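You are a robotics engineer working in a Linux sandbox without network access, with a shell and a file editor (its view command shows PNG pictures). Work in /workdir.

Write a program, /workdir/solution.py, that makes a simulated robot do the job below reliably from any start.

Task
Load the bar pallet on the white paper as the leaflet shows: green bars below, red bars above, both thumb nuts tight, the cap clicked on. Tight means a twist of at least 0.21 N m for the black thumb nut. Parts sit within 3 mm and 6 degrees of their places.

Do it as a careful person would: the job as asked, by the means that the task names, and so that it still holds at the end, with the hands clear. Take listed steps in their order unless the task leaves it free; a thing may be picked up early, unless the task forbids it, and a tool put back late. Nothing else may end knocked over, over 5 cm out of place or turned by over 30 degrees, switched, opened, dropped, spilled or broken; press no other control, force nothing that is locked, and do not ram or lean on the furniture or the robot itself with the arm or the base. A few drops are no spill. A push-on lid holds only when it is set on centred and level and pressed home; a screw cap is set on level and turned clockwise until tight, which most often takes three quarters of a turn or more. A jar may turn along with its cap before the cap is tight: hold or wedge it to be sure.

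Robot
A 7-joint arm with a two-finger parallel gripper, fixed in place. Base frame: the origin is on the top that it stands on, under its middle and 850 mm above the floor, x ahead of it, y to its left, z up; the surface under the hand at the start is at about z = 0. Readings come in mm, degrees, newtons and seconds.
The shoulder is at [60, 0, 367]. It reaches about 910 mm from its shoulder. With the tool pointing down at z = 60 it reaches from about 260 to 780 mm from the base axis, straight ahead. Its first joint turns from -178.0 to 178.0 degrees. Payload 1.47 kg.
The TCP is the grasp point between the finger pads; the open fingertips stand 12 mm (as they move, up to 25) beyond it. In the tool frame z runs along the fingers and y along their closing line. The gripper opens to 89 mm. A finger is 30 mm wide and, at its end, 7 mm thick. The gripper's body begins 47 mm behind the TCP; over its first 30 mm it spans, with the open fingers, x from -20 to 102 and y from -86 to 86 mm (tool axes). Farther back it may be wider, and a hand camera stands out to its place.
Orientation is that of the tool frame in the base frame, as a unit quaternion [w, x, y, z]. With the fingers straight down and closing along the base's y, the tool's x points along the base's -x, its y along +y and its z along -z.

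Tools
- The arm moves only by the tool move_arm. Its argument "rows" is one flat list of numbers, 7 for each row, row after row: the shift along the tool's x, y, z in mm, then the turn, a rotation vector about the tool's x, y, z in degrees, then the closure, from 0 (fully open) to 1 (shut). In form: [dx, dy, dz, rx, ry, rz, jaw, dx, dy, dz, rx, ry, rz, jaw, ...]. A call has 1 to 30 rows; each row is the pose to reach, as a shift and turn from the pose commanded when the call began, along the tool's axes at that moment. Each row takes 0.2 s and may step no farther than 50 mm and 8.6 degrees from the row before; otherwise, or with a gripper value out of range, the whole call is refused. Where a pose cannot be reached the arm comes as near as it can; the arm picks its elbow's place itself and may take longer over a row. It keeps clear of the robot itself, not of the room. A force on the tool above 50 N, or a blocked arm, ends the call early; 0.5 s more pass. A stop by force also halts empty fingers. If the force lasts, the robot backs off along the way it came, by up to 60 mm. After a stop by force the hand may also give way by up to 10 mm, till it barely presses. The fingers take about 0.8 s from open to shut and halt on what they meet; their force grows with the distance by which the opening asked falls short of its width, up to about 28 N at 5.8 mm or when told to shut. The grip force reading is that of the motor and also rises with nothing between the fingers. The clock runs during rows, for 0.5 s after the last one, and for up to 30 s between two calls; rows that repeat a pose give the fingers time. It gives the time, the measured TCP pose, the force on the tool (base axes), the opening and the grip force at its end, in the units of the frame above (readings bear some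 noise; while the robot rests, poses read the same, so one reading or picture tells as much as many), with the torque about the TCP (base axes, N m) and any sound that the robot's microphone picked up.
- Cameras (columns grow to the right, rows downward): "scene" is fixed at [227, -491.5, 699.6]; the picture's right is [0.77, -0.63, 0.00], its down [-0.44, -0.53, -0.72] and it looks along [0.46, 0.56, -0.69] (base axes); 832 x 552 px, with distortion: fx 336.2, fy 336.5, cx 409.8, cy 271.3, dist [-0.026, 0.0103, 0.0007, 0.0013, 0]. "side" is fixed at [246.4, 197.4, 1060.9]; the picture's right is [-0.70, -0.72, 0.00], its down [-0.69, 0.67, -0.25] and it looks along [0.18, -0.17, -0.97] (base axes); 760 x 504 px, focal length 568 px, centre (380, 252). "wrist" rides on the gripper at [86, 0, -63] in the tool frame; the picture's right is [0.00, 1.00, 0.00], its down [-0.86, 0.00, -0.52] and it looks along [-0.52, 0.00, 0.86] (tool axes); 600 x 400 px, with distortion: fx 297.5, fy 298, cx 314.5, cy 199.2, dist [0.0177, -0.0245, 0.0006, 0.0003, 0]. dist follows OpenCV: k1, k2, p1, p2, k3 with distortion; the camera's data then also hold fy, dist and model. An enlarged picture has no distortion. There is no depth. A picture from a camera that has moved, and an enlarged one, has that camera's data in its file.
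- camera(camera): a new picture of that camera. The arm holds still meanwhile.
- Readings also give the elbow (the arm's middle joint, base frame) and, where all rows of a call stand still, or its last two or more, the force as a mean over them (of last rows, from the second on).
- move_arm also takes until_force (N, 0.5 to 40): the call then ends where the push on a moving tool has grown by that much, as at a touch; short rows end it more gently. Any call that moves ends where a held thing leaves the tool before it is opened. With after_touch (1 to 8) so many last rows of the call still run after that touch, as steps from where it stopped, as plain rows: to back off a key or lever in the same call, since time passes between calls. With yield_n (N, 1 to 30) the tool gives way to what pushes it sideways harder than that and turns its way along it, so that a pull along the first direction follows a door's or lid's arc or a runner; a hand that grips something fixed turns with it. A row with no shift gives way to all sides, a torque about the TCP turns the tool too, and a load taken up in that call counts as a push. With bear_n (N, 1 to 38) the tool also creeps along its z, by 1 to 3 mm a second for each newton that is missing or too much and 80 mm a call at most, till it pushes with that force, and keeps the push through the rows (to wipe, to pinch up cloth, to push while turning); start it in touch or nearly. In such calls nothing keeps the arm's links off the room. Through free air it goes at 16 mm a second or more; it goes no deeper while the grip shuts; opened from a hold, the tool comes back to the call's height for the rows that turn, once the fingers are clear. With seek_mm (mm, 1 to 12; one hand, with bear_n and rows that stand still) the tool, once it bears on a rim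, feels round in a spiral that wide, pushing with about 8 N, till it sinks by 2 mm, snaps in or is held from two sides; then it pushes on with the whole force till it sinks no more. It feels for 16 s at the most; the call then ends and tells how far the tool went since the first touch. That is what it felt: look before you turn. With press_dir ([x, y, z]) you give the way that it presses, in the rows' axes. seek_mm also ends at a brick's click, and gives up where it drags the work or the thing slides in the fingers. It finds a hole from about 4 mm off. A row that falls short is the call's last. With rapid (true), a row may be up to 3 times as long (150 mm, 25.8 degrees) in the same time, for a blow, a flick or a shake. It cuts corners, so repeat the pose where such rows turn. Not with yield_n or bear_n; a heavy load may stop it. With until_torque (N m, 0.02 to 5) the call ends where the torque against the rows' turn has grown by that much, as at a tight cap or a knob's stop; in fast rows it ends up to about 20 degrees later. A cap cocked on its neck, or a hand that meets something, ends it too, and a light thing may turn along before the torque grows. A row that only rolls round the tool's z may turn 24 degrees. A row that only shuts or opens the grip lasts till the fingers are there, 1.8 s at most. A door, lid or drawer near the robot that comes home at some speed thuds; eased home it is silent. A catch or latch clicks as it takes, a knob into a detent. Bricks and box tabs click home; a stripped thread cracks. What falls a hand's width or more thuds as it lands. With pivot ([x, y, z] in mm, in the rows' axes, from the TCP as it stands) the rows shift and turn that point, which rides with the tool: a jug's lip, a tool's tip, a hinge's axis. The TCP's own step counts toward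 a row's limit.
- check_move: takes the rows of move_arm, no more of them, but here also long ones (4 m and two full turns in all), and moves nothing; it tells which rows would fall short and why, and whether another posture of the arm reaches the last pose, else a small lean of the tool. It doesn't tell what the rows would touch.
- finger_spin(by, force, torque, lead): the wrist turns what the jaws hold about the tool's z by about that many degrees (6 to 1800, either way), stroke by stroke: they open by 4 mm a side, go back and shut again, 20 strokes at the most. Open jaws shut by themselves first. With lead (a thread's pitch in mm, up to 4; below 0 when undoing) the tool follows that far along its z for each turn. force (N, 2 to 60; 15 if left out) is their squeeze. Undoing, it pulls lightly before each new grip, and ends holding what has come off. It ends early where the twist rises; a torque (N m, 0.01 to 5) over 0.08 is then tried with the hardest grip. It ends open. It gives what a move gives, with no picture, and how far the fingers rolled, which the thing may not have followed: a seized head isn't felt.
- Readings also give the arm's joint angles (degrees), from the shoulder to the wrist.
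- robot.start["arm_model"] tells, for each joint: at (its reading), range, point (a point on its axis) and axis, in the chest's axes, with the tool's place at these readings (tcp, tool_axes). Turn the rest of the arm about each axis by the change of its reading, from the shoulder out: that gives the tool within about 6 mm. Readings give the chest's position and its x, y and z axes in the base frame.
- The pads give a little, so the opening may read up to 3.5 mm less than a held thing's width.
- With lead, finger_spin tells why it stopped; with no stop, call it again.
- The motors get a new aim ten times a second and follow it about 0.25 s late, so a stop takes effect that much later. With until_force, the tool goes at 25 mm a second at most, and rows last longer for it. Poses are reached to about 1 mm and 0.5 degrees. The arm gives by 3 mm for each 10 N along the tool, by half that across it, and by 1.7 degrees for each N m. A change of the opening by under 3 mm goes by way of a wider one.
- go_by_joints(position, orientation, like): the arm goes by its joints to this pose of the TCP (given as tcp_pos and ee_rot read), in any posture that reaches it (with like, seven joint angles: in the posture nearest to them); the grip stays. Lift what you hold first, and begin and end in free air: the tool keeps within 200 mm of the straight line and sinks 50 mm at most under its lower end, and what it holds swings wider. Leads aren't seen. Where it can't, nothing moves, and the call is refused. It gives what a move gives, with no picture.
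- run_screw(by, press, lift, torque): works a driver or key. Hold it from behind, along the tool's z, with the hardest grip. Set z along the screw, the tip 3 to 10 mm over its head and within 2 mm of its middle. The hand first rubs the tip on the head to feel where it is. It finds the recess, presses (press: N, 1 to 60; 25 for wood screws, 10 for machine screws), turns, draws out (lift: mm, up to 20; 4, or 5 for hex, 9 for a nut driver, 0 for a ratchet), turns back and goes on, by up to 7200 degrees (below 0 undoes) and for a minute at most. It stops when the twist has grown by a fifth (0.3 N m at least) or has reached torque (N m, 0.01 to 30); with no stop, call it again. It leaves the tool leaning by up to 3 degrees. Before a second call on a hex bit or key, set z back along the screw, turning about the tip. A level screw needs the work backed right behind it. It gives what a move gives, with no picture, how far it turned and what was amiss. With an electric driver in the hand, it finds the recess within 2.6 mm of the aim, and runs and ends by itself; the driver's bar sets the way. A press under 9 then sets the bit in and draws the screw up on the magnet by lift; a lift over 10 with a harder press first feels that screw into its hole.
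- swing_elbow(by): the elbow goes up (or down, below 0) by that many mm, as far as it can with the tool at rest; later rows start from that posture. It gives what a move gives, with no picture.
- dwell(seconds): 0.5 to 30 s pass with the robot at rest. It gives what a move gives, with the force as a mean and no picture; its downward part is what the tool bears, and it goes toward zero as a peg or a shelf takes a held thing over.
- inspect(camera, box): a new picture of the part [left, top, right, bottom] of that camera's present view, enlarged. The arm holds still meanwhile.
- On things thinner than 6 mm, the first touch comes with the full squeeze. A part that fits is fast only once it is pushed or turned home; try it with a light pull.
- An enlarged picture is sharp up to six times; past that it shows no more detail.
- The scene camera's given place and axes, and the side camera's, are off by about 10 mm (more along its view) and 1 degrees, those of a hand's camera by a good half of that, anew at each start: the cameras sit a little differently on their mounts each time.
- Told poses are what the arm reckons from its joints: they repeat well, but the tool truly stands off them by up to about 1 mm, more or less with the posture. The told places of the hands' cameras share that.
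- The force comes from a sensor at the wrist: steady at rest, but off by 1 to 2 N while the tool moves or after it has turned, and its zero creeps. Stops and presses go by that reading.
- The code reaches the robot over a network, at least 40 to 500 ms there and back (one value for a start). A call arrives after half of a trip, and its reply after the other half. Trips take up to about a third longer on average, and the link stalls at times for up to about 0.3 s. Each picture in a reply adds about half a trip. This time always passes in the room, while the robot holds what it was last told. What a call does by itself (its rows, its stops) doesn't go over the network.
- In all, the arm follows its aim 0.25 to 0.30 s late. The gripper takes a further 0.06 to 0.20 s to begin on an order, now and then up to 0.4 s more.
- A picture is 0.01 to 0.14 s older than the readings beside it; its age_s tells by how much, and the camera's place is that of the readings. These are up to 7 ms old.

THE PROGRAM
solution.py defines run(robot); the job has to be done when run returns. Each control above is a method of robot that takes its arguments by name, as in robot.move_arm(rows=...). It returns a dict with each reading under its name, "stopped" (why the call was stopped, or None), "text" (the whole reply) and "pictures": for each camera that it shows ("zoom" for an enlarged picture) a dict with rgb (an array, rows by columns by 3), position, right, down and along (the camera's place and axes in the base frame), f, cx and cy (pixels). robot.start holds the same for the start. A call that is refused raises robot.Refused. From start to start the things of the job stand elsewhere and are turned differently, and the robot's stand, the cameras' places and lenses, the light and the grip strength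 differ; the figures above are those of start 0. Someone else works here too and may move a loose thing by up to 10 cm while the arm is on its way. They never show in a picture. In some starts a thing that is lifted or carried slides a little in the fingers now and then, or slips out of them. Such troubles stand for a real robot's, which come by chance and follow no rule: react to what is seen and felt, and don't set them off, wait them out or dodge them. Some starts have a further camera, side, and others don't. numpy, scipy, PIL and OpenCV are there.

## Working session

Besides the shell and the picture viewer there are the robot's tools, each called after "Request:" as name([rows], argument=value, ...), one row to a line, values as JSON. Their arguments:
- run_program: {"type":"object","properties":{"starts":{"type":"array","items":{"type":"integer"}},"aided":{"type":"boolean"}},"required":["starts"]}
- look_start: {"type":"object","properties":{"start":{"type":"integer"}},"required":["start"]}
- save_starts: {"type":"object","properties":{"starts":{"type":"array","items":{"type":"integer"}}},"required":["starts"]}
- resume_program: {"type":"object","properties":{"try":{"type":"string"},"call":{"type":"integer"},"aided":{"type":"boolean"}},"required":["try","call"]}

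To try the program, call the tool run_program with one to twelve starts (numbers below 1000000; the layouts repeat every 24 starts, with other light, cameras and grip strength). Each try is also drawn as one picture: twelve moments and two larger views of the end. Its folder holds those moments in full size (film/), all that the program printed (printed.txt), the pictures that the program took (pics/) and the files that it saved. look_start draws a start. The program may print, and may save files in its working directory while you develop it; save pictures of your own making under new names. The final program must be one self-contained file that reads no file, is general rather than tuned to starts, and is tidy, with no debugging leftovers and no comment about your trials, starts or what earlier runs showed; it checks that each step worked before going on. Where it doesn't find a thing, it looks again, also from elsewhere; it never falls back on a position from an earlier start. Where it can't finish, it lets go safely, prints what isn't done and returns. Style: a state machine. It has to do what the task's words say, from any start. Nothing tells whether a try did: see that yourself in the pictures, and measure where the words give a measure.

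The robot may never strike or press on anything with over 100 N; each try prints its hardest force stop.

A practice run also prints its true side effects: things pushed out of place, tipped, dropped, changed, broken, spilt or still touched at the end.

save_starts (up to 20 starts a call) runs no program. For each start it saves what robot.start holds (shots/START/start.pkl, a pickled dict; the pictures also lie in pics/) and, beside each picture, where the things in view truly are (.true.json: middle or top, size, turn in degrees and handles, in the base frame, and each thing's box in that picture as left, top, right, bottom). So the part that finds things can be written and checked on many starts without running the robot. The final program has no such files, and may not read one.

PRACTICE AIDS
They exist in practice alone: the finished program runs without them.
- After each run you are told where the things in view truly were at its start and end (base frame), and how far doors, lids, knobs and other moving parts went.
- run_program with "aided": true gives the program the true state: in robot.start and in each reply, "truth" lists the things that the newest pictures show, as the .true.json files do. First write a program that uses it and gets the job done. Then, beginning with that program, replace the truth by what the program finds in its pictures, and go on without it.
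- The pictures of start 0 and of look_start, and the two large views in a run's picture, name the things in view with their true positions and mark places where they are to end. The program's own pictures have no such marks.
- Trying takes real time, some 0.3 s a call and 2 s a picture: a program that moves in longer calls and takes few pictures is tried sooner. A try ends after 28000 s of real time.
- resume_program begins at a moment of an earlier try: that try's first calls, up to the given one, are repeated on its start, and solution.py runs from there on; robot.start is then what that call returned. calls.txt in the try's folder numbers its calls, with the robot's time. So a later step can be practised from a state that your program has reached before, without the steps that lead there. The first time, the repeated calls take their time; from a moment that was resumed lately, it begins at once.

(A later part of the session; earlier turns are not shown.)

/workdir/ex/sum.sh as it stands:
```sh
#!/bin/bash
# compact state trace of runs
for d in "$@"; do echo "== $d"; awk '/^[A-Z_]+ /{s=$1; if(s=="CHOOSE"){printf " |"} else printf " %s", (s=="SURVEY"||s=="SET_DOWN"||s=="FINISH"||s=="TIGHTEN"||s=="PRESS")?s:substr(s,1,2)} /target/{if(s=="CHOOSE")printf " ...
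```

Request:
run_program(starts=[2,3,5,9,13,15,17,6,8,12,16,21])

```text
start 2: the program ran to its end; ended at 1146 s after 530 calls; force stops 0; side effects: paper was pushed out of place; picture: runs/014_start2/film.png
truly, at the start (base frame, mm): green anodised bar middle [214.0, 160.0, 17.0], turned -89.0 degrees; green anodised bar middle [352.0, 243.0, 13.0], turned 101.0 degrees; green anodised bar middle [214.0, 60.0, 17.0], turned -90.0 degrees; green anodised bar middle [214.0, 10.0, 17.0], turned -92.0 degrees; green anodised bar middle [214.0, -40.0, 17.0], turned -89.0 degrees; red anodised bar middle [346.0, 537.0, 13.0], turned -180.0 degrees; red anodised bar middle [312.0, 130.0, 17.0], turned 15.0 degrees; red anodised bar middle [508.0, 37.0, 13.0], turned 2.0 degrees; red anodised bar middle [346.0, 10.0, 17.0], turned -88.0 degrees; red anodised bar middle [394.0, -130.0, 13.0], turned -69.0 degrees; yellow divider middle [521.0, 495.0, 22.0], turned -91.0 degrees; white strap middle [517.0, 245.0, 20.0], turned -91.0 degrees; black thumb nut middle [368.0, 353.0, 8.0], turned -34.0 degrees; black thumb nut middle [448.0, 74.0, 8.0], turned -60.0 degrees; blue cap middle [452.0, 497.0, 17.0], turned 20.0 degrees; pallet leaflet middle [708.0, 347.0, 133.0], turned -85.0 degrees
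truly, at the end (base frame, mm): green anodised bar middle [125.0, 402.0, 25.0], turned -177.0 degrees; green anodised bar middle [84.0, 399.0, 25.0], turned 6.0 degrees; green anodised bar middle [206.0, 409.0, 25.0], turned -175.0 degrees; green anodised bar middle [43.0, 396.0, 25.0], turned -175.0 degrees; green anodised bar middle [166.0, 405.0, 25.0], turned 6.0 degrees; red anodised bar middle [125.0, 402.0, 58.0], turned -177.0 degrees; red anodised bar middle [166.0, 405.0, 58.0], turned 4.0 degrees; red anodised bar middle [84.0, 398.0, 58.0], turned 6.0 degrees; red anodised bar middle [207.0, 409.0, 58.0], turned -174.0 degrees; red anodised bar middle [43.0, 396.0, 58.0], turned -176.0 degrees; yellow divider middle [125.0, 402.0, 43.0], turned -176.0 degrees; white strap middle [125.0, 402.0, 74.0], turned -176.0 degrees; black thumb nut middle [205.0, 422.0, 86.0], turned 22.0 degrees; black thumb nut middle [42.0, 409.0, 86.0], turned -31.0 degrees; blue cap middle [124.0, 416.0, 88.0], turned -61.0 degrees; bar pallet middle [125.0, 402.0, 46.0], turned -175.0 degrees
Done: the pallet is loaded, both nuts are tight and the cap has clicked on.

start 3: the program ran to its end; ended at 1411 s after 607 calls; force stops 0; side effects: pallet red0 is still touched; picture: runs/014_start3/film.png
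truly, at the start (base frame, mm): green anodised bar middle [214.0, 60.0, 17.0], turned -89.0 degrees; green anodised bar middle [214.0, 10.0, 17.0], turned -91.0 degrees; green anodised bar middle [214.0, -40.0, 17.0], turned -90.0 degrees; green anodised bar middle [223.0, -156.0, 17.0], turned -88.0 degrees; green anodised bar middle [272.0, -244.0, 13.0], turned -56.0 degrees; red anodised bar middle [429.0, -40.0, 13.0], turned 179.0 degrees; red anodised bar middle [347.0, 240.0, 13.0], turned 137.0 degrees; red anodised bar middle [346.0, -40.0, 17.0], turned -90.0 degrees; red anodised bar middle [346.0, -90.0, 17.0], turned -88.0 degrees; red anodised bar middle [346.0, -140.0, 17.0], turned -91.0 degrees; yellow divider middle [513.0, 415.0, 22.0], turned -90.0 degrees; white strap middle [513.0, 165.0, 20.0], turned -90.0 degrees; black thumb nut middle [436.0, 196.0, 16.0], turned 78.0 degrees; black thumb nut middle [251.0, 469.0, 8.0], turned -145.0 degrees; blue cap middle [404.0, 49.0, 16.0], turned -99.0 degrees; bar tray middle [280.0, -40.0, 5.0], turned -90.0 degrees
truly, at the end (base frame, mm): green anodised bar middle [200.0, 212.0, 25.0], turned 73.0 degrees; green anodised bar middle [234.0, 330.0, 25.0], turned -107.0 degrees; green anodised bar middle [188.0, 172.0, 25.0], turned -106.0 degrees; green anodised bar middle [211.0, 252.0, 25.0], turned -106.0 degrees; green anodised bar middle [223.0, 290.0, 25.0], turned 75.0 degrees; red anodised bar middle [188.0, 172.0, 58.0], turned -104.0 degrees; red anodised bar middle [200.0, 212.0, 58.0], turned 73.0 degrees; red anodised bar middle [234.0, 329.0, 58.0], turned -106.0 degrees; red anodised bar middle [211.0, 251.0, 58.0], turned -106.0 degrees; red anodised bar middle [223.0,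 290.0, 58.0], turned 75.0 degrees; yellow divider middle [211.0, 251.0, 43.0], turned -106.0 degrees; white strap middle [211.0, 251.0, 74.0], turned -106.0 degrees; black thumb nut middle [221.0, 334.0, 86.0], turned -6.0 degrees; black thumb nut middle [174.0, 176.0, 86.0], turned 132.0 degrees; blue cap middle [198.0, 255.0, 88.0], turned -61.0 degrees; bar pallet middle [211.0, 251.0, 46.0], turned -106.0 degrees
truly, parts that move: feeder ram slides from 0 (shut) to 124 (open) mm: 0 at the start, 0 to 0 on the way, 0 at the end
Done: the pallet is loaded, both nuts are tight and the cap has clicked on.

start 5: the program ran to its end; ended at 1157 s after 521 calls; force stops 0; side effects: paper was pushed out of place; picture: runs/014_start5/film.png
truly, at the start (base frame, mm): green anodised bar middle [326.0, 32.0, 17.0], turned -136.0 degrees; green anodised bar middle [290.0, -2.0, 17.0], turned -138.0 degrees; green anodised bar middle [112.0, -179.0, 13.0], turned 69.0 degrees; green anodised bar middle [217.0, -70.0, 17.0], turned -139.0 degrees; green anodised bar middle [181.0, -105.0, 17.0], turned -136.0 degrees; red anodised bar middle [417.0, -64.0, 17.0], turned -138.0 degrees; red anodised bar middle [355.0, -319.0, 13.0], turned 152.0 degrees; red anodised bar middle [326.0, -149.0, 17.0], turned 80.0 degrees; red anodised bar middle [262.0, -197.0, 17.0], turned 33.0 degrees; red anodised bar middle [553.0, -301.0, 13.0], turned -129.0 degrees; yellow divider middle [797.0, 69.0, 22.0], turned -134.0 degrees; white strap middle [622.0, -109.0, 20.0], turned -134.0 degrees; black thumb nut middle [536.0, 85.0, 8.0], turned -44.0 degrees; black thumb nut middle [605.0, 51.0, 8.0], turned -41.0 degrees; blue cap middle [463.0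, -270.0, 9.0], turned 34.0 degrees; bar pallet middle [474.0, 166.0, 46.0], turned -135.0 degrees
truly, at the end (base frame, mm): green anodised bar middle [427.0, 285.0, 25.0], turned -45.0 degrees; green anodised bar middle [456.0, 256.0, 25.0], turned 134.0 degrees; green anodised bar middle [485.0, 228.0, 25.0], turned -43.0 degrees; green anodised bar middle [397.0, 313.0, 25.0], turned 136.0 degrees; green anodised bar middle [514.0, 199.0, 25.0], turned 135.0 degrees; red anodised bar middle [398.0, 313.0, 58.0], turned 136.0 degrees; red anodised bar middle [427.0, 285.0, 58.0], turned -43.0 degrees; red anodised bar middle [485.0, 227.0, 58.0], turned -43.0 degrees; red anodised bar middle [514.0, 198.0, 58.0], turned 135.0 degrees; red anodised bar middle [456.0, 256.0, 58.0], turned 136.0 degrees; yellow divider middle [456.0, 256.0, 43.0], turned 135.0 degrees; white strap middle [456.0, 256.0, 74.0], turned 136.0 degrees; black thumb nut middle [524.0, 208.0, 86.0], turned -36.0 degrees; black thumb nut middle [407.0, 323.0, 86.0], turned 30.0 degrees; blue cap middle [465.0, 266.0, 88.0], turned 43.0 degrees; bar pallet middle [456.0, 256.0, 46.0], turned 136.0 degrees
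Done: the pallet is loaded, both nuts are tight and the cap has clicked on.

start 9: the program ran to its end; ended at 952 s after 444 calls; force stops 0; side effects: paper was pushed out of place; picture: runs/014_start9/film.png
truly, at the start (base frame, mm): green anodised bar middle [260.0, -214.0, 17.0], turned -179.0 degrees; green anodised bar middle [-56.0, -209.0, 13.0], turned 16.0 degrees; green anodised bar middle [160.0, -214.0, 17.0], turned 180.0 degrees; green anodised bar middle [110.0, -214.0, 17.0], turned 178.0 degrees; green anodised bar middle [-30.0, -469.0, 13.0], turned -124.0 degrees; red anodised bar middle [260.0, -346.0, 17.0], turned 179.0 degrees; red anodised bar middle [71.0, -502.0, 13.0], turned -164.0 degrees; red anodised bar middle [197.0, -490.0, 13.0], turned -21.0 degrees; red anodised bar middle [110.0, -346.0, 17.0], turned -178.0 degrees; red anodised bar middle [60.0, -346.0, 17.0], turned 179.0 degrees; yellow divider middle [615.0, -513.0, 22.0], turned 180.0 degrees; white strap middle [365.0, -513.0, 20.0], turned 180.0 degrees; black thumb nut middle [445.0, -372.0, 8.0], turned 137.0 degrees; black thumb nut middle [502.0, -351.0, 8.0], turned 82.0 degrees; blue cap middle [341.0, -357.0, 9.0], turned -35.0 degrees; bar pallet middle [452.0, -218.0, 46.0], turned 180.0 degrees
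truly, at the end (base frame, mm): green anodised bar middle [573.0, -141.0, 25.0], turned 41.0 degrees; green anodised bar middle [543.0, -168.0, 25.0], turned -138.0 degrees; green anodised bar middle [634.0, -87.0, 25.0], turned 42.0 degrees; green anodised bar middle [512.0, -195.0, 25.0], turned 41.0 degrees; green anodised bar middle [604.0, -114.0, 25.0], turned -139.0 degrees; red anodised bar middle [635.0, -86.0, 58.0], turned 40.0 degrees; red anodised bar middle [542.0, -168.0, 58.0], turned -138.0 degrees; red anodised bar middle [603.0, -113.0, 58.0], turned -138.0 degrees; red anodised bar middle [574.0, -141.0, 58.0], turned 44.0 degrees; red anodised bar middle [512.0, -196.0, 58.0], turned 44.0 degrees; yellow divider middle [573.0, -141.0, 43.0], turned 42.0 degrees; white strap middle [573.0, -141.0, 74.0], turned 42.0 degrees; black thumb nut middle [521.0, -206.0, 86.0], turned 105.0 degrees; black thumb nut middle [644.0, -96.0, 86.0], turned 89.0 degrees; blue cap middle [583.0, -151.0, 88.0], turned -20.0 degrees; bar pallet middle [573.0, -141.0, 46.0], turned 42.0 degrees
Done: the pallet is loaded, both nuts are tight and the cap has clicked on.

start 13: the program ran to its end; ended at 260 s after 154 calls; force stops 0; side effects: none; picture: runs/014_start13/film.png
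truly, at the start (base frame, mm): green anodised bar middle [214.0, 260.0, 17.0], turned -89.0 degrees; green anodised bar middle [324.0, 47.0, 17.0], turned 92.0 degrees; green anodised bar middle [214.0, 160.0, 17.0], turned -90.0 degrees; green anodised bar middle [214.0, 110.0, 17.0], turned -92.0 degrees; green anodised bar middle [191.0, -16.0, 13.0], turned -127.0 degrees; red anodised bar middle [361.0, 474.0, 13.0], turned 20.0 degrees; red anodised bar middle [494.0, 128.0, 13.0], turned -14.0 degrees; red anodised bar middle [346.0, 160.0, 17.0], turned -90.0 degrees; red anodised bar middle [358.0, 246.0, 17.0], turned -135.0 degrees; red anodised bar middle [356.0, -53.0, 13.0], turned 111.0 degrees; yellow divider middle [519.0, 610.0, 22.0], turned -90.0 degrees; white strap middle [520.0, 360.0, 20.0], turned -90.0 degrees; black thumb nut middle [361.0, 588.0, 8.0], turned -26.0 degrees; black thumb nut middle [447.0, 304.0, 16.0], turned 44.0 degrees; blue cap middle [400.0, 377.0, 9.0], turned -97.0 degrees; bar pallet middle [218.0, 452.0, 46.0], turned -90.0 degrees
truly, at the end (base frame, mm): green anodised bar middle [218.0, 411.0, 25.0], turned 91.0 degrees; green anodised bar middle [218.0, 493.0, 25.0], turned 89.0 degrees; green anodised bar middle [219.0, 452.0, 25.0], turned -90.0 degrees; green anodised bar middle [365.0, 128.0, 35.0], turned -158.0 degrees; green anodised bar middle [191.0, -16.0, 13.0], turned -127.0 degrees; red anodised bar middle [361.0, 474.0, 13.0], turned 20.0 degrees; red anodised bar middle [494.0, 128.0, 13.0], turned -14.0 degrees; red anodised bar middle [346.0, 160.0, 17.0], turned -90.0 degrees; red anodised bar middle [358.0, 246.0, 17.0], turned -135.0 degrees; red anodised bar middle [356.0, -53.0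, 13.0], turned 111.0 degrees; yellow divider middle [519.0, 610.0, 22.0], turned -90.0 degrees; white strap middle [520.0, 360.0, 20.0], turned -90.0 degrees; black thumb nut middle [361.0, 588.0, 8.0], turned -26.0 degrees; black thumb nut middle [447.0, 304.0, 16.0], turned 44.0 degrees; blue cap middle [400.0, 377.0, 9.0], turned -97.0 degrees; bar tray middle [280.0, 160.0, 5.0], turned -90.0 degrees
Not done. Still to put on: 2 x green, 1 x divider, 5 x red, 1 x strap, 2 x nut, 1 x cap

start 15: the program ran to its end; ended at 1179 s after 531 calls; force stops 0; side effects: paper was pushed out of place; picture: runs/014_start15/film.png
truly, at the start (base frame, mm): green anodised bar middle [349.0, 206.0, 13.0], turned 175.0 degrees; green anodised bar middle [214.0, 10.0, 17.0], turned -91.0 degrees; green anodised bar middle [214.0, -40.0, 17.0], turned -90.0 degrees; green anodised bar middle [126.0, -255.0, 13.0], turned 108.0 degrees; green anodised bar middle [259.0, -256.0, 13.0], turned -97.0 degrees; red anodised bar middle [561.0, -48.0, 13.0], turned 50.0 degrees; red anodised bar middle [347.0, 43.0, 17.0], turned -38.0 degrees; red anodised bar middle [346.0, -40.0, 17.0], turned -90.0 degrees; red anodised bar middle [346.0, -90.0, 17.0], turned -88.0 degrees; red anodised bar middle [346.0, -140.0, 17.0], turned -91.0 degrees; yellow divider middle [513.0, 415.0, 22.0], turned -90.0 degrees; white strap middle [513.0, 165.0, 20.0], turned -90.0 degrees; black thumb nut middle [438.0, 465.0, 16.0], turned -115.0 degrees; black thumb nut middle [410.0, 393.0, 9.0], turned 47.0 degrees; blue cap middle [457.0, 343.0, 17.0], turned -174.0 degrees; strap board middle [485.0, 290.0, 8.0], turned -90.0 degrees
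truly, at the end (base frame, mm): green anodised bar middle [222.0, 270.0, 25.0], turned 75.0 degrees; green anodised bar middle [189.0, 152.0, 25.0], turned -106.0 degrees; green anodised bar middle [234.0, 309.0, 25.0], turned -106.0 degrees; green anodised bar middle [200.0, 191.0, 25.0], turned 73.0 degrees; green anodised bar middle [211.0, 231.0, 25.0], turned -105.0 degrees; red anodised bar middle [211.0, 231.0, 58.0], turned -107.0 degrees; red anodised bar middle [223.0, 270.0, 58.0], turned 74.0 degrees; red anodised bar middle [189.0, 152.0, 58.0], turned -105.0 degrees; red anodised bar middle [234.0, 310.0, 58.0], turned -104.0 degrees; red anodised bar middle [200.0, 192.0, 58.0], turned 73.0 degrees; yellow divider middle [211.0, 231.0, 43.0], turned -106.0 degrees; white strap middle [211.0, 231.0, 74.0], turned -106.0 degrees; black thumb nut middle [175.0, 156.0, 86.0], turned 72.0 degrees; black thumb nut middle [220.0, 313.0, 86.0], turned 144.0 degrees; blue cap middle [198.0, 234.0, 88.0], turned -97.0 degrees; bar pallet middle [211.0, 231.0, 46.0], turned -106.0 degrees
truly, parts that move: feeder ram slides from 0 (shut) to 124 (open) mm: 0 at the start, 0 to 0 on the way, 0 at the end
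Done: the pallet is loaded, both nuts are tight and the cap has clicked on.

start 17: the program ran to its end; ended at 1251 s after 574 calls; force stops 0; side effects: paper was pushed out of place; picture: runs/014_start17/film.png
truly, at the start (base frame, mm): green anodised bar middle [348.0, 294.0, 13.0], turned 3.0 degrees; green anodised bar middle [214.0, 110.0, 17.0], turned -91.0 degrees; green anodised bar middle [214.0, 60.0, 17.0], turned -90.0 degrees; green anodised bar middle [506.0, -104.0, 13.0], turned 103.0 degrees; green anodised bar middle [214.0, -40.0, 17.0], turned -89.0 degrees; red anodised bar middle [346.0, 160.0, 17.0], turned -91.0 degrees; red anodised bar middle [469.0, 12.0, 13.0], turned 170.0 degrees; red anodised bar middle [180.0, -129.0, 13.0], turned -30.0 degrees; red anodised bar middle [346.0, 10.0, 17.0], turned -88.0 degrees; red anodised bar middle [313.0, -94.0, 13.0], turned 90.0 degrees; yellow divider middle [513.0, 515.0, 22.0], turned -90.0 degrees; white strap middle [513.0, 265.0, 20.0], turned -90.0 degrees; black thumb nut middle [416.0, 419.0, 13.0], turned -84.0 degrees; black thumb nut middle [375.0, 485.0, 8.0], turned -83.0 degrees; blue cap middle [509.0, 100.0, 9.0], turned -56.0 degrees; desk computer middle [323.0, -325.0, 224.0], turned -90.0 degrees
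truly, at the end (base frame, mm): green anodised bar middle [118.0, 340.0, 25.0], turned 36.0 degrees; green anodised bar middle [217.0, 413.0, 25.0], turned -143.0 degrees; green anodised bar middle [85.0, 315.0, 25.0], turned -143.0 degrees; green anodised bar middle [151.0, 364.0, 25.0], turned -145.0 degrees; green anodised bar middle [183.0, 388.0, 25.0], turned 37.0 degrees; red anodised bar middle [85.0, 315.0, 58.0], turned -144.0 degrees; red anodised bar middle [118.0, 340.0, 58.0], turned 37.0 degrees; red anodised bar middle [151.0, 364.0, 58.0], turned -144.0 degrees; red anodised bar middle [217.0, 413.0, 57.0], turned -142.0 degrees; red anodised bar middle [185.0, 388.0, 58.0], turned 34.0 degrees; yellow divider middle [152.0, 364.0, 43.0], turned -144.0 degrees; white strap middle [151.0, 364.0, 74.0], turned -144.0 degrees; black thumb nut middle [77.0, 326.0, 86.0], turned -173.0 degrees; black thumb nut middle [209.0, 424.0, 86.0], turned 64.0 degrees; blue cap middle [143.0, 375.0, 88.0], turned 41.0 degrees; bar pallet middle [151.0, 364.0, 46.0], turned -144.0 degrees
truly, parts that move: feeder ram slides from 0 (shut) to 124 (open) mm: 0 at the start, 0 to 0 on the way, 0 at the end
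Done: the pallet is loaded, both nuts are tight and the cap has clicked on.

start 6: the program ran to its end; ended at 160 s after 102 calls; force stops 0; side effects: none; picture: runs/014_start6/film.png
truly, at the start (base frame, mm): green anodised bar middle [325.0, -23.0, 17.0], turned -51.0 degrees; green anodised bar middle [431.0, -306.0, 13.0], turned -67.0 degrees; green anodised bar middle [392.0, -89.0, 17.0], turned -45.0 degrees; green anodised bar middle [427.0, -124.0, 17.0], turned -47.0 degrees; green anodised bar middle [588.0, -166.0, 13.0], turned -146.0 degrees; red anodised bar middle [597.0, 96.0, 13.0], turned 75.0 degrees; red anodised bar middle [450.0, 39.0, 17.0], turned -45.0 degrees; red anodised bar middle [485.0, 4.0, 17.0], turned -45.0 degrees; red anodised bar middle [716.0, -8.0, 13.0], turned -42.0 degrees; red anodised bar middle [556.0, -66.0, 17.0], turned -46.0 degrees; yellow divider middle [301.0, 441.0, 22.0], turned -47.0 degrees; white strap middle [472.0, 259.0, 20.0], turned -47.0 degrees; black thumb nut middle [334.0, 181.0, 9.0], turned -74.0 degrees; black thumb nut middle [275.0, 253.0, 8.0], turned -24.0 degrees; blue cap middle [174.0, 370.0, 9.0], turned -117.0 degrees; bar pallet middle [335.0, 104.0, 49.0], turned -48.0 degrees
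truly, at the end (base frame, mm): green anodised bar middle [325.0, -23.0, 17.0], turned -51.0 degrees; green anodised bar middle [431.0, -306.0, 13.0], turned -67.0 degrees; green anodised bar middle [392.0, -89.0, 17.0], turned -45.0 degrees; green anodised bar middle [427.0, -124.0, 17.0], turned -47.0 degrees; green anodised bar middle [588.0, -166.0, 13.0], turned -146.0 degrees; red anodised bar middle [597.0, 96.0, 13.0], turned 75.0 degrees; red anodised bar middle [450.0, 39.0, 17.0], turned -45.0 degrees; red anodised bar middle [485.0, 4.0, 17.0], turned -45.0 degrees; red anodised bar middle [716.0, -8.0, 13.0], turned -42.0 degrees; red anodised bar middle [556.0, -66.0, 17.0], turned -46.0 degrees; yellow divider middle [301.0, 441.0, 22.0], turned -47.0 degrees; white strap middle [472.0, 259.0, 20.0], turned -47.0 degrees; black thumb nut middle [334.0, 181.0, 9.0], turned -74.0 degrees; black thumb nut middle [275.0, 253.0, 8.0], turned -24.0 degrees; blue cap middle [174.0, 370.0, 9.0], turned -117.0 degrees; feeder ram middle [188.0, 595.0, 75.0], slid to 0.0 (shut 0.0, open 124.0)
truly, parts that move: feeder ram slides from 0 (shut) to 124 (open) mm: 0 at the start, 0 to 0 on the way, 0 at the end
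Not done. Still to put on: 5 x green, 1 x divider, 5 x red, 1 x strap, 2 x nut, 1 x cap

start 8: the program ran to its end; ended at 165 s after 106 calls; force stops 0; side effects: none; picture: runs/014_start8/film.png
truly, at the start (base frame, mm): green anodised bar middle [327.0, -23.0, 17.0], turned -53.0 degrees; green anodised bar middle [356.0, -54.0, 17.0], turned -46.0 degrees; green anodised bar middle [383.0, -283.0, 13.0], turned 176.0 degrees; green anodised bar middle [427.0, -124.0, 17.0], turned -47.0 degrees; green anodised bar middle [491.0, -136.0, 17.0], turned -45.0 degrees; red anodised bar middle [414.0, 75.0, 16.0], turned -46.0 degrees; red anodised bar middle [411.0, 212.0, 21.0], turned -56.0 degrees; red anodised bar middle [485.0, 4.0, 17.0], turned -45.0 degrees; red anodised bar middle [520.0, -31.0, 17.0], turned -43.0 degrees; red anodised bar middle [613.0, -147.0, 13.0], turned -78.0 degrees; yellow divider middle [282.0, 444.0, 22.0], turned -45.0 degrees; white strap middle [498.0, 306.0, 12.0], turned -45.0 degrees; black thumb nut middle [432.0, 185.0, 16.0], turned -152.0 degrees; black thumb nut middle [616.0, 109.0, 8.0], turned -5.0 degrees; blue cap middle [118.0, 312.0, 9.0], turned -45.0 degrees; bar pallet middle [322.0, 115.0, 53.0], turned -55.0 degrees
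truly, at the end (base frame, mm): green anodised bar middle [327.0, -23.0, 17.0], turned -53.0 degrees; green anodised bar middle [356.0, -54.0, 17.0], turned -46.0 degrees; green anodised bar middle [383.0, -283.0, 13.0], turned 176.0 degrees; green anodised bar middle [427.0, -124.0, 17.0], turned -47.0 degrees; green anodised bar middle [491.0, -136.0, 17.0], turned -45.0 degrees; red anodised bar middle [414.0, 75.0, 16.0], turned -46.0 degrees; red anodised bar middle [411.0, 212.0, 21.0], turned -56.0 degrees; red anodised bar middle [485.0, 4.0, 17.0], turned -45.0 degrees; red anodised bar middle [520.0, -31.0, 17.0], turned -43.0 degrees; red anodised bar middle [613.0, -147.0, 13.0], turned -78.0 degrees; yellow divider middle [282.0, 444.0, 22.0], turned -45.0 degrees; white strap middle [498.0, 306.0, 12.0], turned -45.0 degrees; black thumb nut middle [432.0, 185.0, 16.0], turned -152.0 degrees; black thumb nut middle [616.0, 109.0, 8.0], turned -5.0 degrees; blue cap middle [118.0, 312.0, 9.0], turned -45.0 degrees; feeder ram middle [188.0, 595.0, 75.0], slid to 0.0 (shut 0.0, open 124.0)
truly, parts that move: feeder ram slides from 0 (shut) to 124 (open) mm: 0 at the start, 0 to 0 on the way, 0 at the end
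Not done. Still to put on: 5 x green, 1 x divider, 5 x red, 1 x strap, 2 x nut, 1 x cap

start 12: the program ran to its end; ended at 176 s after 113 calls; force stops 0; side effects: none; picture: runs/014_start12/film.png
truly, at the start (base frame, mm): green anodised bar middle [321.0, -18.0, 17.0], turned -44.0 degrees; green anodised bar middle [356.0, -54.0, 17.0], turned -46.0 degrees; green anodised bar middle [539.0, -197.0, 13.0], turned 161.0 degrees; green anodised bar middle [465.0, -156.0, 17.0], turned -56.0 degrees; green anodised bar middle [697.0, -23.0, 13.0], turned -178.0 degrees; red anodised bar middle [416.0, 75.0, 16.0], turned -46.0 degrees; red anodised bar middle [450.0, 40.0, 17.0], turned -44.0 degrees; red anodised bar middle [485.0, 4.0, 17.0], turned -45.0 degrees; red anodised bar middle [520.0, -31.0, 17.0], turned -43.0 degrees; red anodised bar middle [615.0, 84.0, 13.0], turned -131.0 degrees; yellow divider middle [281.0, 444.0, 22.0], turned -45.0 degrees; white strap middle [458.0, 267.0, 20.0], turned -45.0 degrees; black thumb nut middle [322.0, 251.0, 8.0], turned -97.0 degrees; black thumb nut middle [109.0, 310.0, 8.0], turned -29.0 degrees; blue cap middle [337.0, 214.0, 10.0], turned -136.0 degrees; pallet leaflet middle [541.0, 459.0, 133.0], turned -57.0 degrees
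truly, at the end (base frame, mm): green anodised bar middle [321.0, -18.0, 17.0], turned -44.0 degrees; green anodised bar middle [356.0, -54.0, 17.0], turned -46.0 degrees; green anodised bar middle [539.0, -197.0, 13.0], turned 161.0 degrees; green anodised bar middle [465.0, -156.0, 17.0], turned -56.0 degrees; green anodised bar middle [697.0, -23.0, 13.0], turned -178.0 degrees; red anodised bar middle [416.0, 75.0, 16.0], turned -46.0 degrees; red anodised bar middle [450.0, 40.0, 17.0], turned -44.0 degrees; red anodised bar middle [485.0, 4.0, 17.0], turned -45.0 degrees; red anodised bar middle [520.0, -31.0, 17.0], turned -43.0 degrees; red anodised bar middle [615.0, 84.0, 13.0], turned -131.0 degrees; yellow divider middle [281.0, 444.0, 22.0], turned -45.0 degrees; white strap middle [458.0, 267.0, 20.0], turned -45.0 degrees; black thumb nut middle [322.0, 251.0, 8.0], turned -97.0 degrees; black thumb nut middle [109.0, 310.0, 8.0], turned -29.0 degrees; blue cap middle [337.0, 214.0, 10.0], turned -136.0 degrees; feeder ram middle [188.0, 595.0, 75.0], slid to 0.0 (shut 0.0, open 124.0)
truly, parts that move: feeder ram slides from 0 (shut) to 124 (open) mm: 0 at the start, 0 to 0 on the way, 0 at the end
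Not done. Still to put on: 5 x green, 1 x divider, 5 x red, 1 x strap, 2 x nut, 1 x cap

start 16: the program ran to its end; ended at 188 s after 107 calls; force stops 0; side effects: none; picture: runs/014_start16/film.png
truly, at the start (base frame, mm): green anodised bar middle [296.0, -40.0, 17.0], turned -44.0 degrees; green anodised bar middle [547.0, -190.0, 13.0], turned 114.0 degrees; green anodised bar middle [366.0, -111.0, 17.0], turned -45.0 degrees; green anodised bar middle [401.0, -147.0, 17.0], turned -47.0 degrees; green anodised bar middle [436.0, -182.0, 17.0], turned -44.0 degrees; red anodised bar middle [391.0, 53.0, 16.0], turned -47.0 degrees; red anodised bar middle [425.0, 17.0, 17.0], turned -44.0 degrees; red anodised bar middle [460.0, -18.0, 17.0], turned -45.0 degrees; red anodised bar middle [283.0, 249.0, 13.0], turned 95.0 degrees; red anodised bar middle [664.0, -63.0, 13.0], turned -136.0 degrees; yellow divider middle [282.0, 445.0, 22.0], turned -45.0 degrees; white strap middle [459.0, 268.0, 20.0], turned -45.0 degrees; black thumb nut middle [207.0, 427.0, 16.0], turned -89.0 degrees; black thumb nut middle [549.0, 70.0, 8.0], turned 100.0 degrees; blue cap middle [346.0, 233.0, 9.0], turned 21.0 degrees; bar tray middle [413.0, -65.0, 5.0], turned -45.0 degrees
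truly, at the end (base frame, mm): green anodised bar middle [296.0, -40.0, 17.0], turned -44.0 degrees; green anodised bar middle [547.0, -190.0, 13.0], turned 114.0 degrees; green anodised bar middle [366.0, -111.0, 17.0], turned -45.0 degrees; green anodised bar middle [401.0, -147.0, 17.0], turned -47.0 degrees; green anodised bar middle [436.0, -182.0, 17.0], turned -44.0 degrees; red anodised bar middle [391.0, 53.0, 16.0], turned -47.0 degrees; red anodised bar middle [425.0, 17.0, 17.0], turned -44.0 degrees; red anodised bar middle [460.0, -18.0, 17.0], turned -45.0 degrees; red anodised bar middle [283.0, 249.0, 13.0], turned 95.0 degrees; red anodised bar middle [664.0, -63.0, 13.0], turned -136.0 degrees; yellow divider middle [282.0, 445.0, 22.0], turned -45.0 degrees; white strap middle [459.0, 268.0, 20.0], turned -45.0 degrees; black thumb nut middle [207.0, 427.0, 16.0], turned -89.0 degrees; black thumb nut middle [549.0, 70.0, 8.0], turned 100.0 degrees; blue cap middle [346.0, 233.0, 9.0], turned 21.0 degrees; feeder ram middle [188.0, 595.0, 75.0], slid to 0.0 (shut 0.0, open 124.0)
truly, parts that move: feeder ram slides from 0 (shut) to 124 (open) mm: 0 at the start, 0 to 0 on the way, 0 at the end
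Not done. Still to put on: 5 x green, 1 x divider, 5 x red, 1 x strap, 2 x nut, 1 x cap

start 21: the program ran to its end; ended at 181 s after 111 calls; force stops 0; side effects: none; picture: runs/014_start21/film.png
truly, at the start (base frame, mm): green anodised bar middle [321.0, -18.0, 17.0], turned -44.0 degrees; green anodised bar middle [356.0, -54.0, 17.0], turned -46.0 degrees; green anodised bar middle [392.0, -89.0, 17.0], turned -45.0 degrees; green anodised bar middle [427.0, -124.0, 17.0], turned -47.0 degrees; green anodised bar middle [343.0, -237.0, 13.0], turned 65.0 degrees; red anodised bar middle [416.0, 75.0, 16.0], turned -45.0 degrees; red anodised bar middle [609.0, 116.0, 13.0], turned 63.0 degrees; red anodised bar middle [485.0, 4.0, 17.0], turned -45.0 degrees; red anodised bar middle [520.0, -31.0, 17.0], turned -43.0 degrees; red anodised bar middle [586.0, -176.0, 13.0], turned 125.0 degrees; yellow divider middle [297.0, 448.0, 22.0], turned -45.0 degrees; white strap middle [475.0, 272.0, 20.0], turned -45.0 degrees; black thumb nut middle [225.0, 309.0, 8.0], turned 157.0 degrees; black thumb nut middle [354.0, 254.0, 13.0], turned 177.0 degrees; blue cap middle [353.0, 573.0, 9.0], turned 129.0 degrees; bar pallet middle [318.0, 89.0, 53.0], turned -36.0 degrees
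truly, at the end (base frame, mm): green anodised bar middle [321.0, -18.0, 17.0], turned -44.0 degrees; green anodised bar middle [356.0, -54.0, 17.0], turned -46.0 degrees; green anodised bar middle [392.0, -89.0, 17.0], turned -45.0 degrees; green anodised bar middle [427.0, -124.0, 17.0], turned -47.0 degrees; green anodised bar middle [343.0, -237.0, 13.0], turned 65.0 degrees; red anodised bar middle [416.0, 75.0, 16.0], turned -45.0 degrees; red anodised bar middle [609.0, 116.0, 13.0], turned 63.0 degrees; red anodised bar middle [485.0, 4.0, 17.0], turned -45.0 degrees; red anodised bar middle [520.0, -31.0, 17.0], turned -43.0 degrees; red anodised bar middle [586.0, -176.0, 13.0], turned 125.0 degrees; yellow divider middle [297.0, 448.0, 22.0], turned -45.0 degrees; white strap middle [475.0, 272.0, 20.0], turned -45.0 degrees; black thumb nut middle [225.0, 309.0, 8.0], turned 157.0 degrees; black thumb nut middle [354.0, 254.0, 13.0], turned 177.0 degrees; blue cap middle [353.0, 573.0, 9.0], turned 129.0 degrees; feeder ram middle [188.0, 595.0, 75.0], slid to 0.0 (shut 0.0, open 124.0)
truly, parts that move: feeder ram slides from 0 (shut) to 124 (open) mm: 0 at the start, 0 to 0 on the way, 0 at the end
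Not done. Still to put on: 5 x green, 1 x divider, 5 x red, 1 x strap, 2 x nut, 1 x cap
```

```bash
cd /workdir; ex/sum.sh runs/014_start{2,3,5,9,13,15,17}; for s in 2 9; do sed -n '/NUTTEST/,$p' runs/014_start$s/log.txt | cut -c1-260; done
```

```text
== runs/014_start2
 SURVEY |g .(-0.0) |g AP PI AL AL IN CH(-0.3) |g AP PI AL SET_DOWN |g .(0.2) |g AP PI AL SET_DOWN |g .(0.1) |g AP PI AL SET_DOWN |g ~(0.5) |d .(0.8) |r .(0.1) |r ~(-0.5) |r .(0.2) |r .(0.3) |r .(-0.2) |s .(-0.0) |n AP PI AL IN~ TIGHTEN(9.5)(4.3)(-0.1) CH(0.1) |n AP PI AL IN TIGHTEN(8.9)(4.0)(-0.1) CH(-0.5) |c AP PI AL IN PRESS CH(1.1) | FINISH
== runs/014_start3
 SURVEY |g .(0.9) |g .(0.2) |g AP PI AL SET_DOWN |g AP PI AL IN~ AL IN~ AL IN~ CH(1.4) |g AP PI AL SET_DOWN |g AP PI AL AL IN CH(0.2) |g AP PI AL SET_DOWN |g .(-0.0) |d .(1.0) |r .(-0.0) |r .(0.1) |r .(-0.1) |r .(0.7) | SURVEY |r ~(0.1) |s .(3.7) |n AP PI AL IN TIGHTEN(9.0)(4.1)(0.1) CH(0.3) |n AP PI AL IN TIGHTEN(9.5)(5.1)(0.8)(0.4) CH(0.2) | SURVEY |c AP PI AL IN~ PRESS CH(1.3) | FINISH
== runs/014_start5
 SURVEY SURVEY |g .(0.6) |g .(-0.2) |g .(0.7) |g AP PI AL SET_DOWN |g .(-1.0) |g AP PI AL SET_DOWN |g ~(0.7) |d .(1.7) |r .(0.4) |r .(-0.2) |r .(0.7) |r .(-0.0) |r ~(0.9) |s .(0.8) |n AP PI AL IN TIGHTEN(9.3)(4.9)(0.5) CH(0.2) |n AP PI AL IN TIGHTEN(8.9)(4.7)(0.2) CH(-0.1) |c AP PI AL IN PRESS CH(1.9) | FINISH
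== runs/014_start9
 SURVEY |g .(0.4) |g .(0.2) |g .(0.6) |g .(0.1) |g ~(0.3) |d .(0.7) |r .(-0.4) |r .(-0.4) |r .(-0.3) |r .(0.1) |r ~(0.0) |s .(0.4) |n AP PI AL IN TIGHTEN(8.8)(3.5)(-0.7) CH(-0.9) |n AP PI AL IN TIGHTEN(8.8)(4.1)(-0.0) CH(-0.2) |c AP PI AL IN PRESS CH(1.3) | FINISH
== runs/014_start13
 SURVEY |g .(0.0) |g .(0.3) |g .(-0.1) |g AP PI AL SET_DOWN SET_DOWN SET_DOWN SET_DOWN SET_DOWN SET_DOWN SET_DOWN SET_DOWN SET_DOWN SET_DOWN SET_DOWN SET_DOWN SET_DOWN SET_DOWN FINISH SET_DOWN
== runs/014_start15
 SURVEY |g .(0.5) |g .(-0.4) |g AP PI AP |g .(-0.4) |g AP PI AL SET_DOWN |g .(-0.0) |g AP PI AL SET_DOWN |g .(-1.1) |d .(0.5) |r .(0.0) |r AP PI AL AL IN CH(0.0) |r .(0.2) |r .(-0.1) |r AP PI AL AL IN CH(0.1) |s .(0.2) |n AP PI AL IN TIGHTEN(9.2)(4.4)(0.3) CH(-0.4) |n AP PI AL IN~ TIGHTEN(9.3)(6.9)(4.9)(2.2)(0.1) CH(0.2) |c AP PI AL IN PRESS CH(1.7) | FINISH
== runs/014_start17
 SURVEY |g .(0.5) |g .(0.7) |g AP PI AL SET_DOWN |g .(0.5) |g .(1.3) |g AP PI AL SET_DOWN |g ~(0.0) |d .(0.6) |r .(0.9) |r ~(-0.5) |r AP PI AL AL IN CH(-0.3) |r AP PI AP |r .(0.3) |r AP PI AL SET_DOWN |r .(-0.5) |s .(-0.0) |n AP PI AL IN TIGHTEN(8.4)(4.0)(-0.4) CH(-0.7) |n AP PI AL SET_DOWN |n AP PI AL IN TIGHTEN(9.6)(4.4)(-0.0)(-0.4) CH(0.1) |c AP PI AL IN PRESS CH(1.6) | FINISH
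NUTTEST
   #513 1046s move_a [201.8 353.3 156.3] F [-0.5  0.1 -0.1] o 44.8    
   #514 1048s go_by_ [199.3 271.9 166.8] F [-0.4 -0.3 -0.8] o 44.8  [ 64 -13  -1 162   0  31   0]  
   #515 1051s move_a [199.4 272.1 107.3] F [0.1 0.  0.2] o 44.8 {'until_force': 7}   
   #516 1063s finger [199.2 272.1 106.9] F [-0.1  0.1  0.2] o 46.9 {'by': -25, 'force': 15, 'torque': 0.12} [ 63   1   0 162   0  17  -3] STOP the twist at the wrist rose to the torque asked for {'fingers rolled': -1.0, 'strokes': 2}
     t: 1063.0|tcp_pos: [199.2, 272.1, 106.9]|ee_rot: [-0.001, 0.842, 0.54, 0.0]|force: [-0.1, 0.1, 0.2]|mean force: [-0.47, 0.22, 0.12]|torque: [-0.01, -0.03, 0.0]|opening: 46.9|grip_force: 0.1|joint angl [-0.01, -0.03, 0.0]
   #517 1075s finger [198.6 272.4 106.8] F [0.3 0.2 0.3] o 45.5 {'by': -25, 'force': 15, 'torque': 0.18} [ 62   1   1 163   0  16  -4] STOP the twist at the wrist rose to the torque asked for {'fingers rolled': -1.0, 'strokes': 2}
     t: 1075.2|tcp_pos: [198.6, 272.4, 106.8]|ee_rot: [-0.002, 0.834, 0.551, 0.001]|force: [0.3, 0.2, 0.3]|mean force: [-0.06, 0.31, 0.31]|torque: [-0.04, 0.04, 0.0]|opening: 45.5|grip_force: 0.0|joint ang [-0.04, 0.04, 0.0]
   #518 1088s finger [198.2 272.8 106.9] F [-0.1  0.2  0.3] o 45.5 {'by': -25, 'force': 15, 'torque': 0.24} [ 62   1   2 162   0  16  -7] STOP the twist at the wrist rose to the torque asked for {'fingers rolled': 0.0, 'strokes': 2}
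     t: 1087.7|tcp_pos: [198.2, 272.8, 106.9]|ee_rot: [-0.002, 0.821, 0.572, 0.001]|force: [-0.1, 0.2, 0.3]|mean force: [-0.73, 0.38, 0.43]|torque: [-0.03, -0.03, -0.01]|opening: 45.5|grip_force: 0.1|joint [-0.03, -0.03, -0.01]
   #519 1094s finger [198. 273. 107.] F [0.4 0.5 0.2] o 45.5 {'by': -25, 'force': 15, 'torque': 0.3} [ 60   1   3 162   1  16 -32]  {'fingers rolled': -25.0, 'strokes': 1}
     t: 1094.2|tcp_pos: [198.0, 273.0, 107.0]|ee_rot: [-0.003, 0.675, 0.738, 0.001]|force: [0.4, 0.5, 0.2]|mean force: [0.4, 0.51, 0.27]|torque: [-0.1, 0.05, -0.03]|opening: 45.5|grip_force: 0.1|joint angl [-0.1, 0.05, -0.03]
   #520 1100s finger [198.2 273.2 107. ] F [1.  0.7 0.5] o 45.5 {'by': -25, 'force': 15, 'torque': 0.36} [ 60   1   4 162   0  16 -57]  {'fingers rolled': -25.0, 'strokes': 1}
     t: 1099.9|tcp_pos: [198.2, 273.2, 107.0]|ee_rot: [0.0, 0.5, 0.866, 0.002]|force: [1.0, 0.7, 0.5]|mean force: [1.01, 0.86, 0.44]|torque: [-0.14, 0.13, -0.05]|opening: 45.5|grip_force: 0.0|joint angles: [-0.14, 0.13, -0.05]
   #521 1101s move_a [197.8 273.1 167. ] F [1.  1.  0.5] o 45.5    
   #522 1102s move_a [197.9 273.1 167.1] F [1.  0.5 0.4] o 45.5    
   #523 1103s go_by_ [203.7 436.2 166.6] F [1.  0.9 0.4] o 45.5  [ 73  13  -2 130   1  37 -61]  
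   #524 1106s move_a [203.5 436.2 106.8] F [0.  0.2 0.1] o 45.5 {'until_force': 7}   
   #525 1120s finger [206.2 439.1 108.1] F [-0.2 -0.1 -0.2] o 47.6 {'by': 60, 'force': 15, 'torque': 0.42} [ 76  22  -4 130   3  28 -39] STOP the twist at the wrist rose to the torque asked for {'fingers rolled': 20.0, 'strokes': 2}
     t: 1119.9|tcp_pos: [206.2, 439.1, 108.1]|ee_rot: [-0.001, 0.589, 0.808, 0.0]|force: [-0.2, -0.1, -0.2]|mean force: [-0.49, -0.24, 0.0]|torque: [0.04, -0.01, 0.02]|opening: 47.6|grip_force: 0.0|joint a [0.04, -0.01, 0.02]
   #526 1128s finger [210.6 433.3 109.1] F [-1.3 -0.5  0. ] o 45.5 {'by': 60, 'force': 15, 'torque': 0.55} [ 70  21   1 131  -1  28  23]  {'fingers rolled': 60.0, 'strokes': 1}
     t: 1127.7|tcp_pos: [210.6, 433.3, 109.1]|ee_rot: [-0.001, 0.914, 0.406, 0.0]|force: [-1.3, -0.5, 0.0]|mean force: [-1.43, -1.19, -0.22]|torque: [0.13, -0.17, 0.07]|opening: 45.5|grip_force: 0.1|joint  [0.13, -0.17, 0.07]
   #527 1136s finger [211.5 421.6 109.2] F [-1.5 -1.  -0.2] o 46.9 {'by': 60, 'force': 15, 'torque': 0.7} [ 70  19   0 134   0  27  82]  {'fingers rolled': 60.0, 'strokes': 1}
     t: 1136.1|tcp_pos: [211.5, 421.6, 109.2]|ee_rot: [-0.001, 0.994, -0.105, -0.001]|force: [-1.5, -1.0, -0.2]|mean force: [-1.62, -1.24, -0.36]|torque: [0.21, -0.19, 0.08]|opening: 46.9|grip_force: 0.2|j [0.21, -0.19, 0.08]
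   #528 1144s finger [207.9 415.9 109.9] F [-1.1 -0.5  0.2] o 45.8 {'by': 60, 'force': 15, 'torque': 0.9} [ 76  19  -6 135   4  27 139]  {'fingers rolled': 60.0, 'strokes': 1}
     t: 1143.9|tcp_pos: [207.9, 415.9, 109.9]|ee_rot: [0.0, 0.809, -0.588, -0.002]|force: [-1.1, -0.5, 0.2]|mean force: [-1.35, -0.76, -0.09]|torque: [0.12, -0.14, 0.06]|opening: 45.8|grip_force: 0.1|joint [0.12, -0.14, 0.06]
   #529 1145s move_a [207.4 416.1 170.4] F [-1.3 -0.4 -0.5] o 45.8    
FINISH cap
   #530 1146s move_a [207.7 416.5 220.6] F [-1.1 -0.5 -0.3] o 45.8    
NUTTEST
   #427 859s move_a [ 449.1 -202.4  153.9] F [ 0.1 -0.1 -0.3] o 45.6    
   #428 860s go_by_ [ 368.5 -204.4  166.7] F [ 0.  -0.1 -0.2] o 45.6  [-31  -1  -3 149   0  32   0]  
   #429 863s move_a [ 369.  -204.3  106. ] F [-0.1  0.1 -0.1] o 45.6 {'until_force': 7}   
   #430 876s finger [ 368.7 -204.3  106.2] F [-0.2  0.   0.1] o 45.6 {'by': -25, 'force': 15, 'torque': 0.12} [-30  10  -3 150   1  21  -2] STOP the twist at the wrist rose to the torque asked for {'fingers rolled': -1.0, 'strokes': 2}
     t: 875.7|tcp_pos: [368.7, -204.3, 106.2]|ee_rot: [0.0, 0.959, -0.283, -0.002]|force: [-0.2, 0.0, 0.1]|mean force: [-0.13, -0.11, -0.02]|torque: [0.0, -0.03, 0.01]|opening: 45.6|grip_force: 0.1|joint a [0.0, -0.03, 0.01]
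   #431 888s finger [ 368.6 -204.4  106.3] F [-0.1 -0.2 -0.2] o 45.6 {'by': -25, 'force': 15, 'torque': 0.18} [-31  10  -2 150   1  21  -6] STOP the twist at the wrist rose to the torque asked for {'fingers rolled': -1.0, 'strokes': 2}
     t: 888.0|tcp_pos: [368.6, -204.4, 106.3]|ee_rot: [-0.001, 0.969, -0.247, -0.002]|force: [-0.1, -0.2, -0.2]|mean force: [-0.23, -0.12, -0.05]|torque: [0.03, -0.01, 0.0]|opening: 45.6|grip_force: 0.2|jo [0.03, -0.01, 0.0]
   #432 894s finger [ 368.5 -204.8  106.4] F [ 0.  -0.4 -0.1] o 45.6 {'by': -25, 'force': 15, 'torque': 0.24} [-34  10   1 150   0  21 -30]  {'fingers rolled': -25.0, 'strokes': 1}
     t: 894.3|tcp_pos: [368.5, -204.8, 106.4]|ee_rot: [-0.001, 0.999, -0.032, -0.003]|force: [0.0, -0.4, -0.1]|mean force: [-0.02, -0.39, -0.04]|torque: [0.06, 0.01, 0.0]|opening: 45.6|grip_force: 0.0|join [0.06, 0.01, 0.0]
   #433 900s finger [ 368.6 -204.8  106.6] F [ 0.  -0.4  0. ] o 45.6 {'by': -25, 'force': 15, 'torque': 0.3} [-38  10   4 150  -2  21 -53]  {'fingers rolled': -25.0, 'strokes': 1}
     t: 900.0|tcp_pos: [368.6, -204.8, 106.6]|ee_rot: [0.001, 0.983, 0.186, -0.003]|force: [0.0, -0.4, 0.0]|mean force: [-0.02, -0.3, 0.02]|torque: [0.06, 0.0, -0.01]|opening: 45.6|grip_force: 0.0|joint an [0.06, 0.0, -0.01]
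   #434 906s finger [ 368.7 -204.9  106.7] F [-0.1  0.  -0.1] o 45.6 {'by': -25, 'force': 15, 'torque': 0.36} [-41  10   7 150  -4  21 -77]  {'fingers rolled': -25.0, 'strokes': 1}
     t: 905.8|tcp_pos: [368.7, -204.9, 106.7]|ee_rot: [0.001, 0.919, 0.395, -0.002]|force: [-0.1, 0.0, -0.1]|mean force: [-0.12, -0.04, -0.12]|torque: [0.0, -0.01, 0.01]|opening: 45.6|grip_force: 0.0|joint [0.0, -0.01, 0.01]
   #435 907s move_a [ 368.4 -204.4  166.2] F [-0.5 -0.2 -0.5] o 45.6    
   #436 908s move_a [ 368.6 -204.5  166. ] F [-0.1 -0.1 -0.5] o 45.6    
   #437 909s go_by_ [ 533.1 -201.1  166.1] F [0.  0.  0.1] o 45.6  [-23  21   0 118   0  41 -60]  
   #438 912s move_a [ 533.3 -201.1  106.1] F [0.2 0.1 0.2] o 45.6 {'until_force': 7}   
   #439 926s finger [ 532.8 -203.3  106.1] F [ 0.   0.  -0.1] o 46.8 {'by': 60, 'force': 15, 'torque': 0.42} [-20  29  -3 118   2  33 -47] STOP the twist at the wrist rose to the torque asked for {'fingers rolled': 1.0, 'strokes': 2}
     t: 925.7|tcp_pos: [532.8, -203.3, 106.1]|ee_rot: [0.002, 0.981, 0.191, -0.001]|force: [0.0, 0.0, -0.1]|mean force: [0.11, 0.09, -0.02]|torque: [0.02, -0.02, 0.0]|opening: 46.8|grip_force: 0.2|joint an [0.02, -0.02, 0.0]
   #440 934s finger [ 524.8 -209.6  106.4] F [ 0.1 -0.1 -0.2] o 45.6 {'by': 60, 'force': 15, 'torque': 0.55} [-11  29 -13 119  11  33   6]  {'fingers rolled': 60.0, 'strokes': 1}
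     t: 934.2|tcp_pos: [524.8, -209.6, 106.4]|ee_rot: [0.003, 0.946, -0.324, 0.001]|force: [0.1, -0.1, -0.2]|mean force: [-0.02, -0.18, -0.35]|torque: [0.01, 0.02, 0.0]|opening: 45.6|grip_force: 0.1|joint  [0.01, 0.02, 0.0]
   #441 943s finger [ 520.5 -211.3  107.6] F [-0.2  0.8 -0.6] o 45.9 {'by': 60, 'force': 15, 'torque': 0.7} [  0  30 -24 120  21  34  58]  {'fingers rolled': 60.0, 'strokes': 1}
     t: 942.6|tcp_pos: [520.5, -211.3, 107.6]|ee_rot: [-0.001, -0.657, 0.754, -0.002]|force: [-0.2, 0.8, -0.6]|mean force: [-1.01, 0.94, -0.61]|torque: [-0.13, -0.03, 0.01]|opening: 45.9|grip_force: 0.1|jo [-0.13, -0.03, 0.01]
   #442 949s finger [ 516.6 -209.1  108. ] F [-0.6  1.8 -0.9] o 46.8 {'by': 60, 'force': 15, 'torque': 0.9} [ 11  33 -36 120  32  37 111]  {'fingers rolled': 60.0, 'strokes': 1}
     t: 949.2|tcp_pos: [516.6, -209.1, 108.0]|ee_rot: [-0.002, -0.194, 0.981, 0.0]|force: [-0.6, 1.8, -0.9]|mean force: [-1.01, 2.21, -1.33]|torque: [-0.31, -0.11, 0.02]|opening: 46.8|grip_force: 0.1|joint [-0.31, -0.11, 0.02]
   #443 950s move_a [ 516.5 -208.   168.1] F [-0.5  1.4 -0.8] o 46.8    
FINISH cap
   #444 952s move_a [ 517.2 -209.   219.8] F [-0.6  1.6 -1.2] o 46.8    
```

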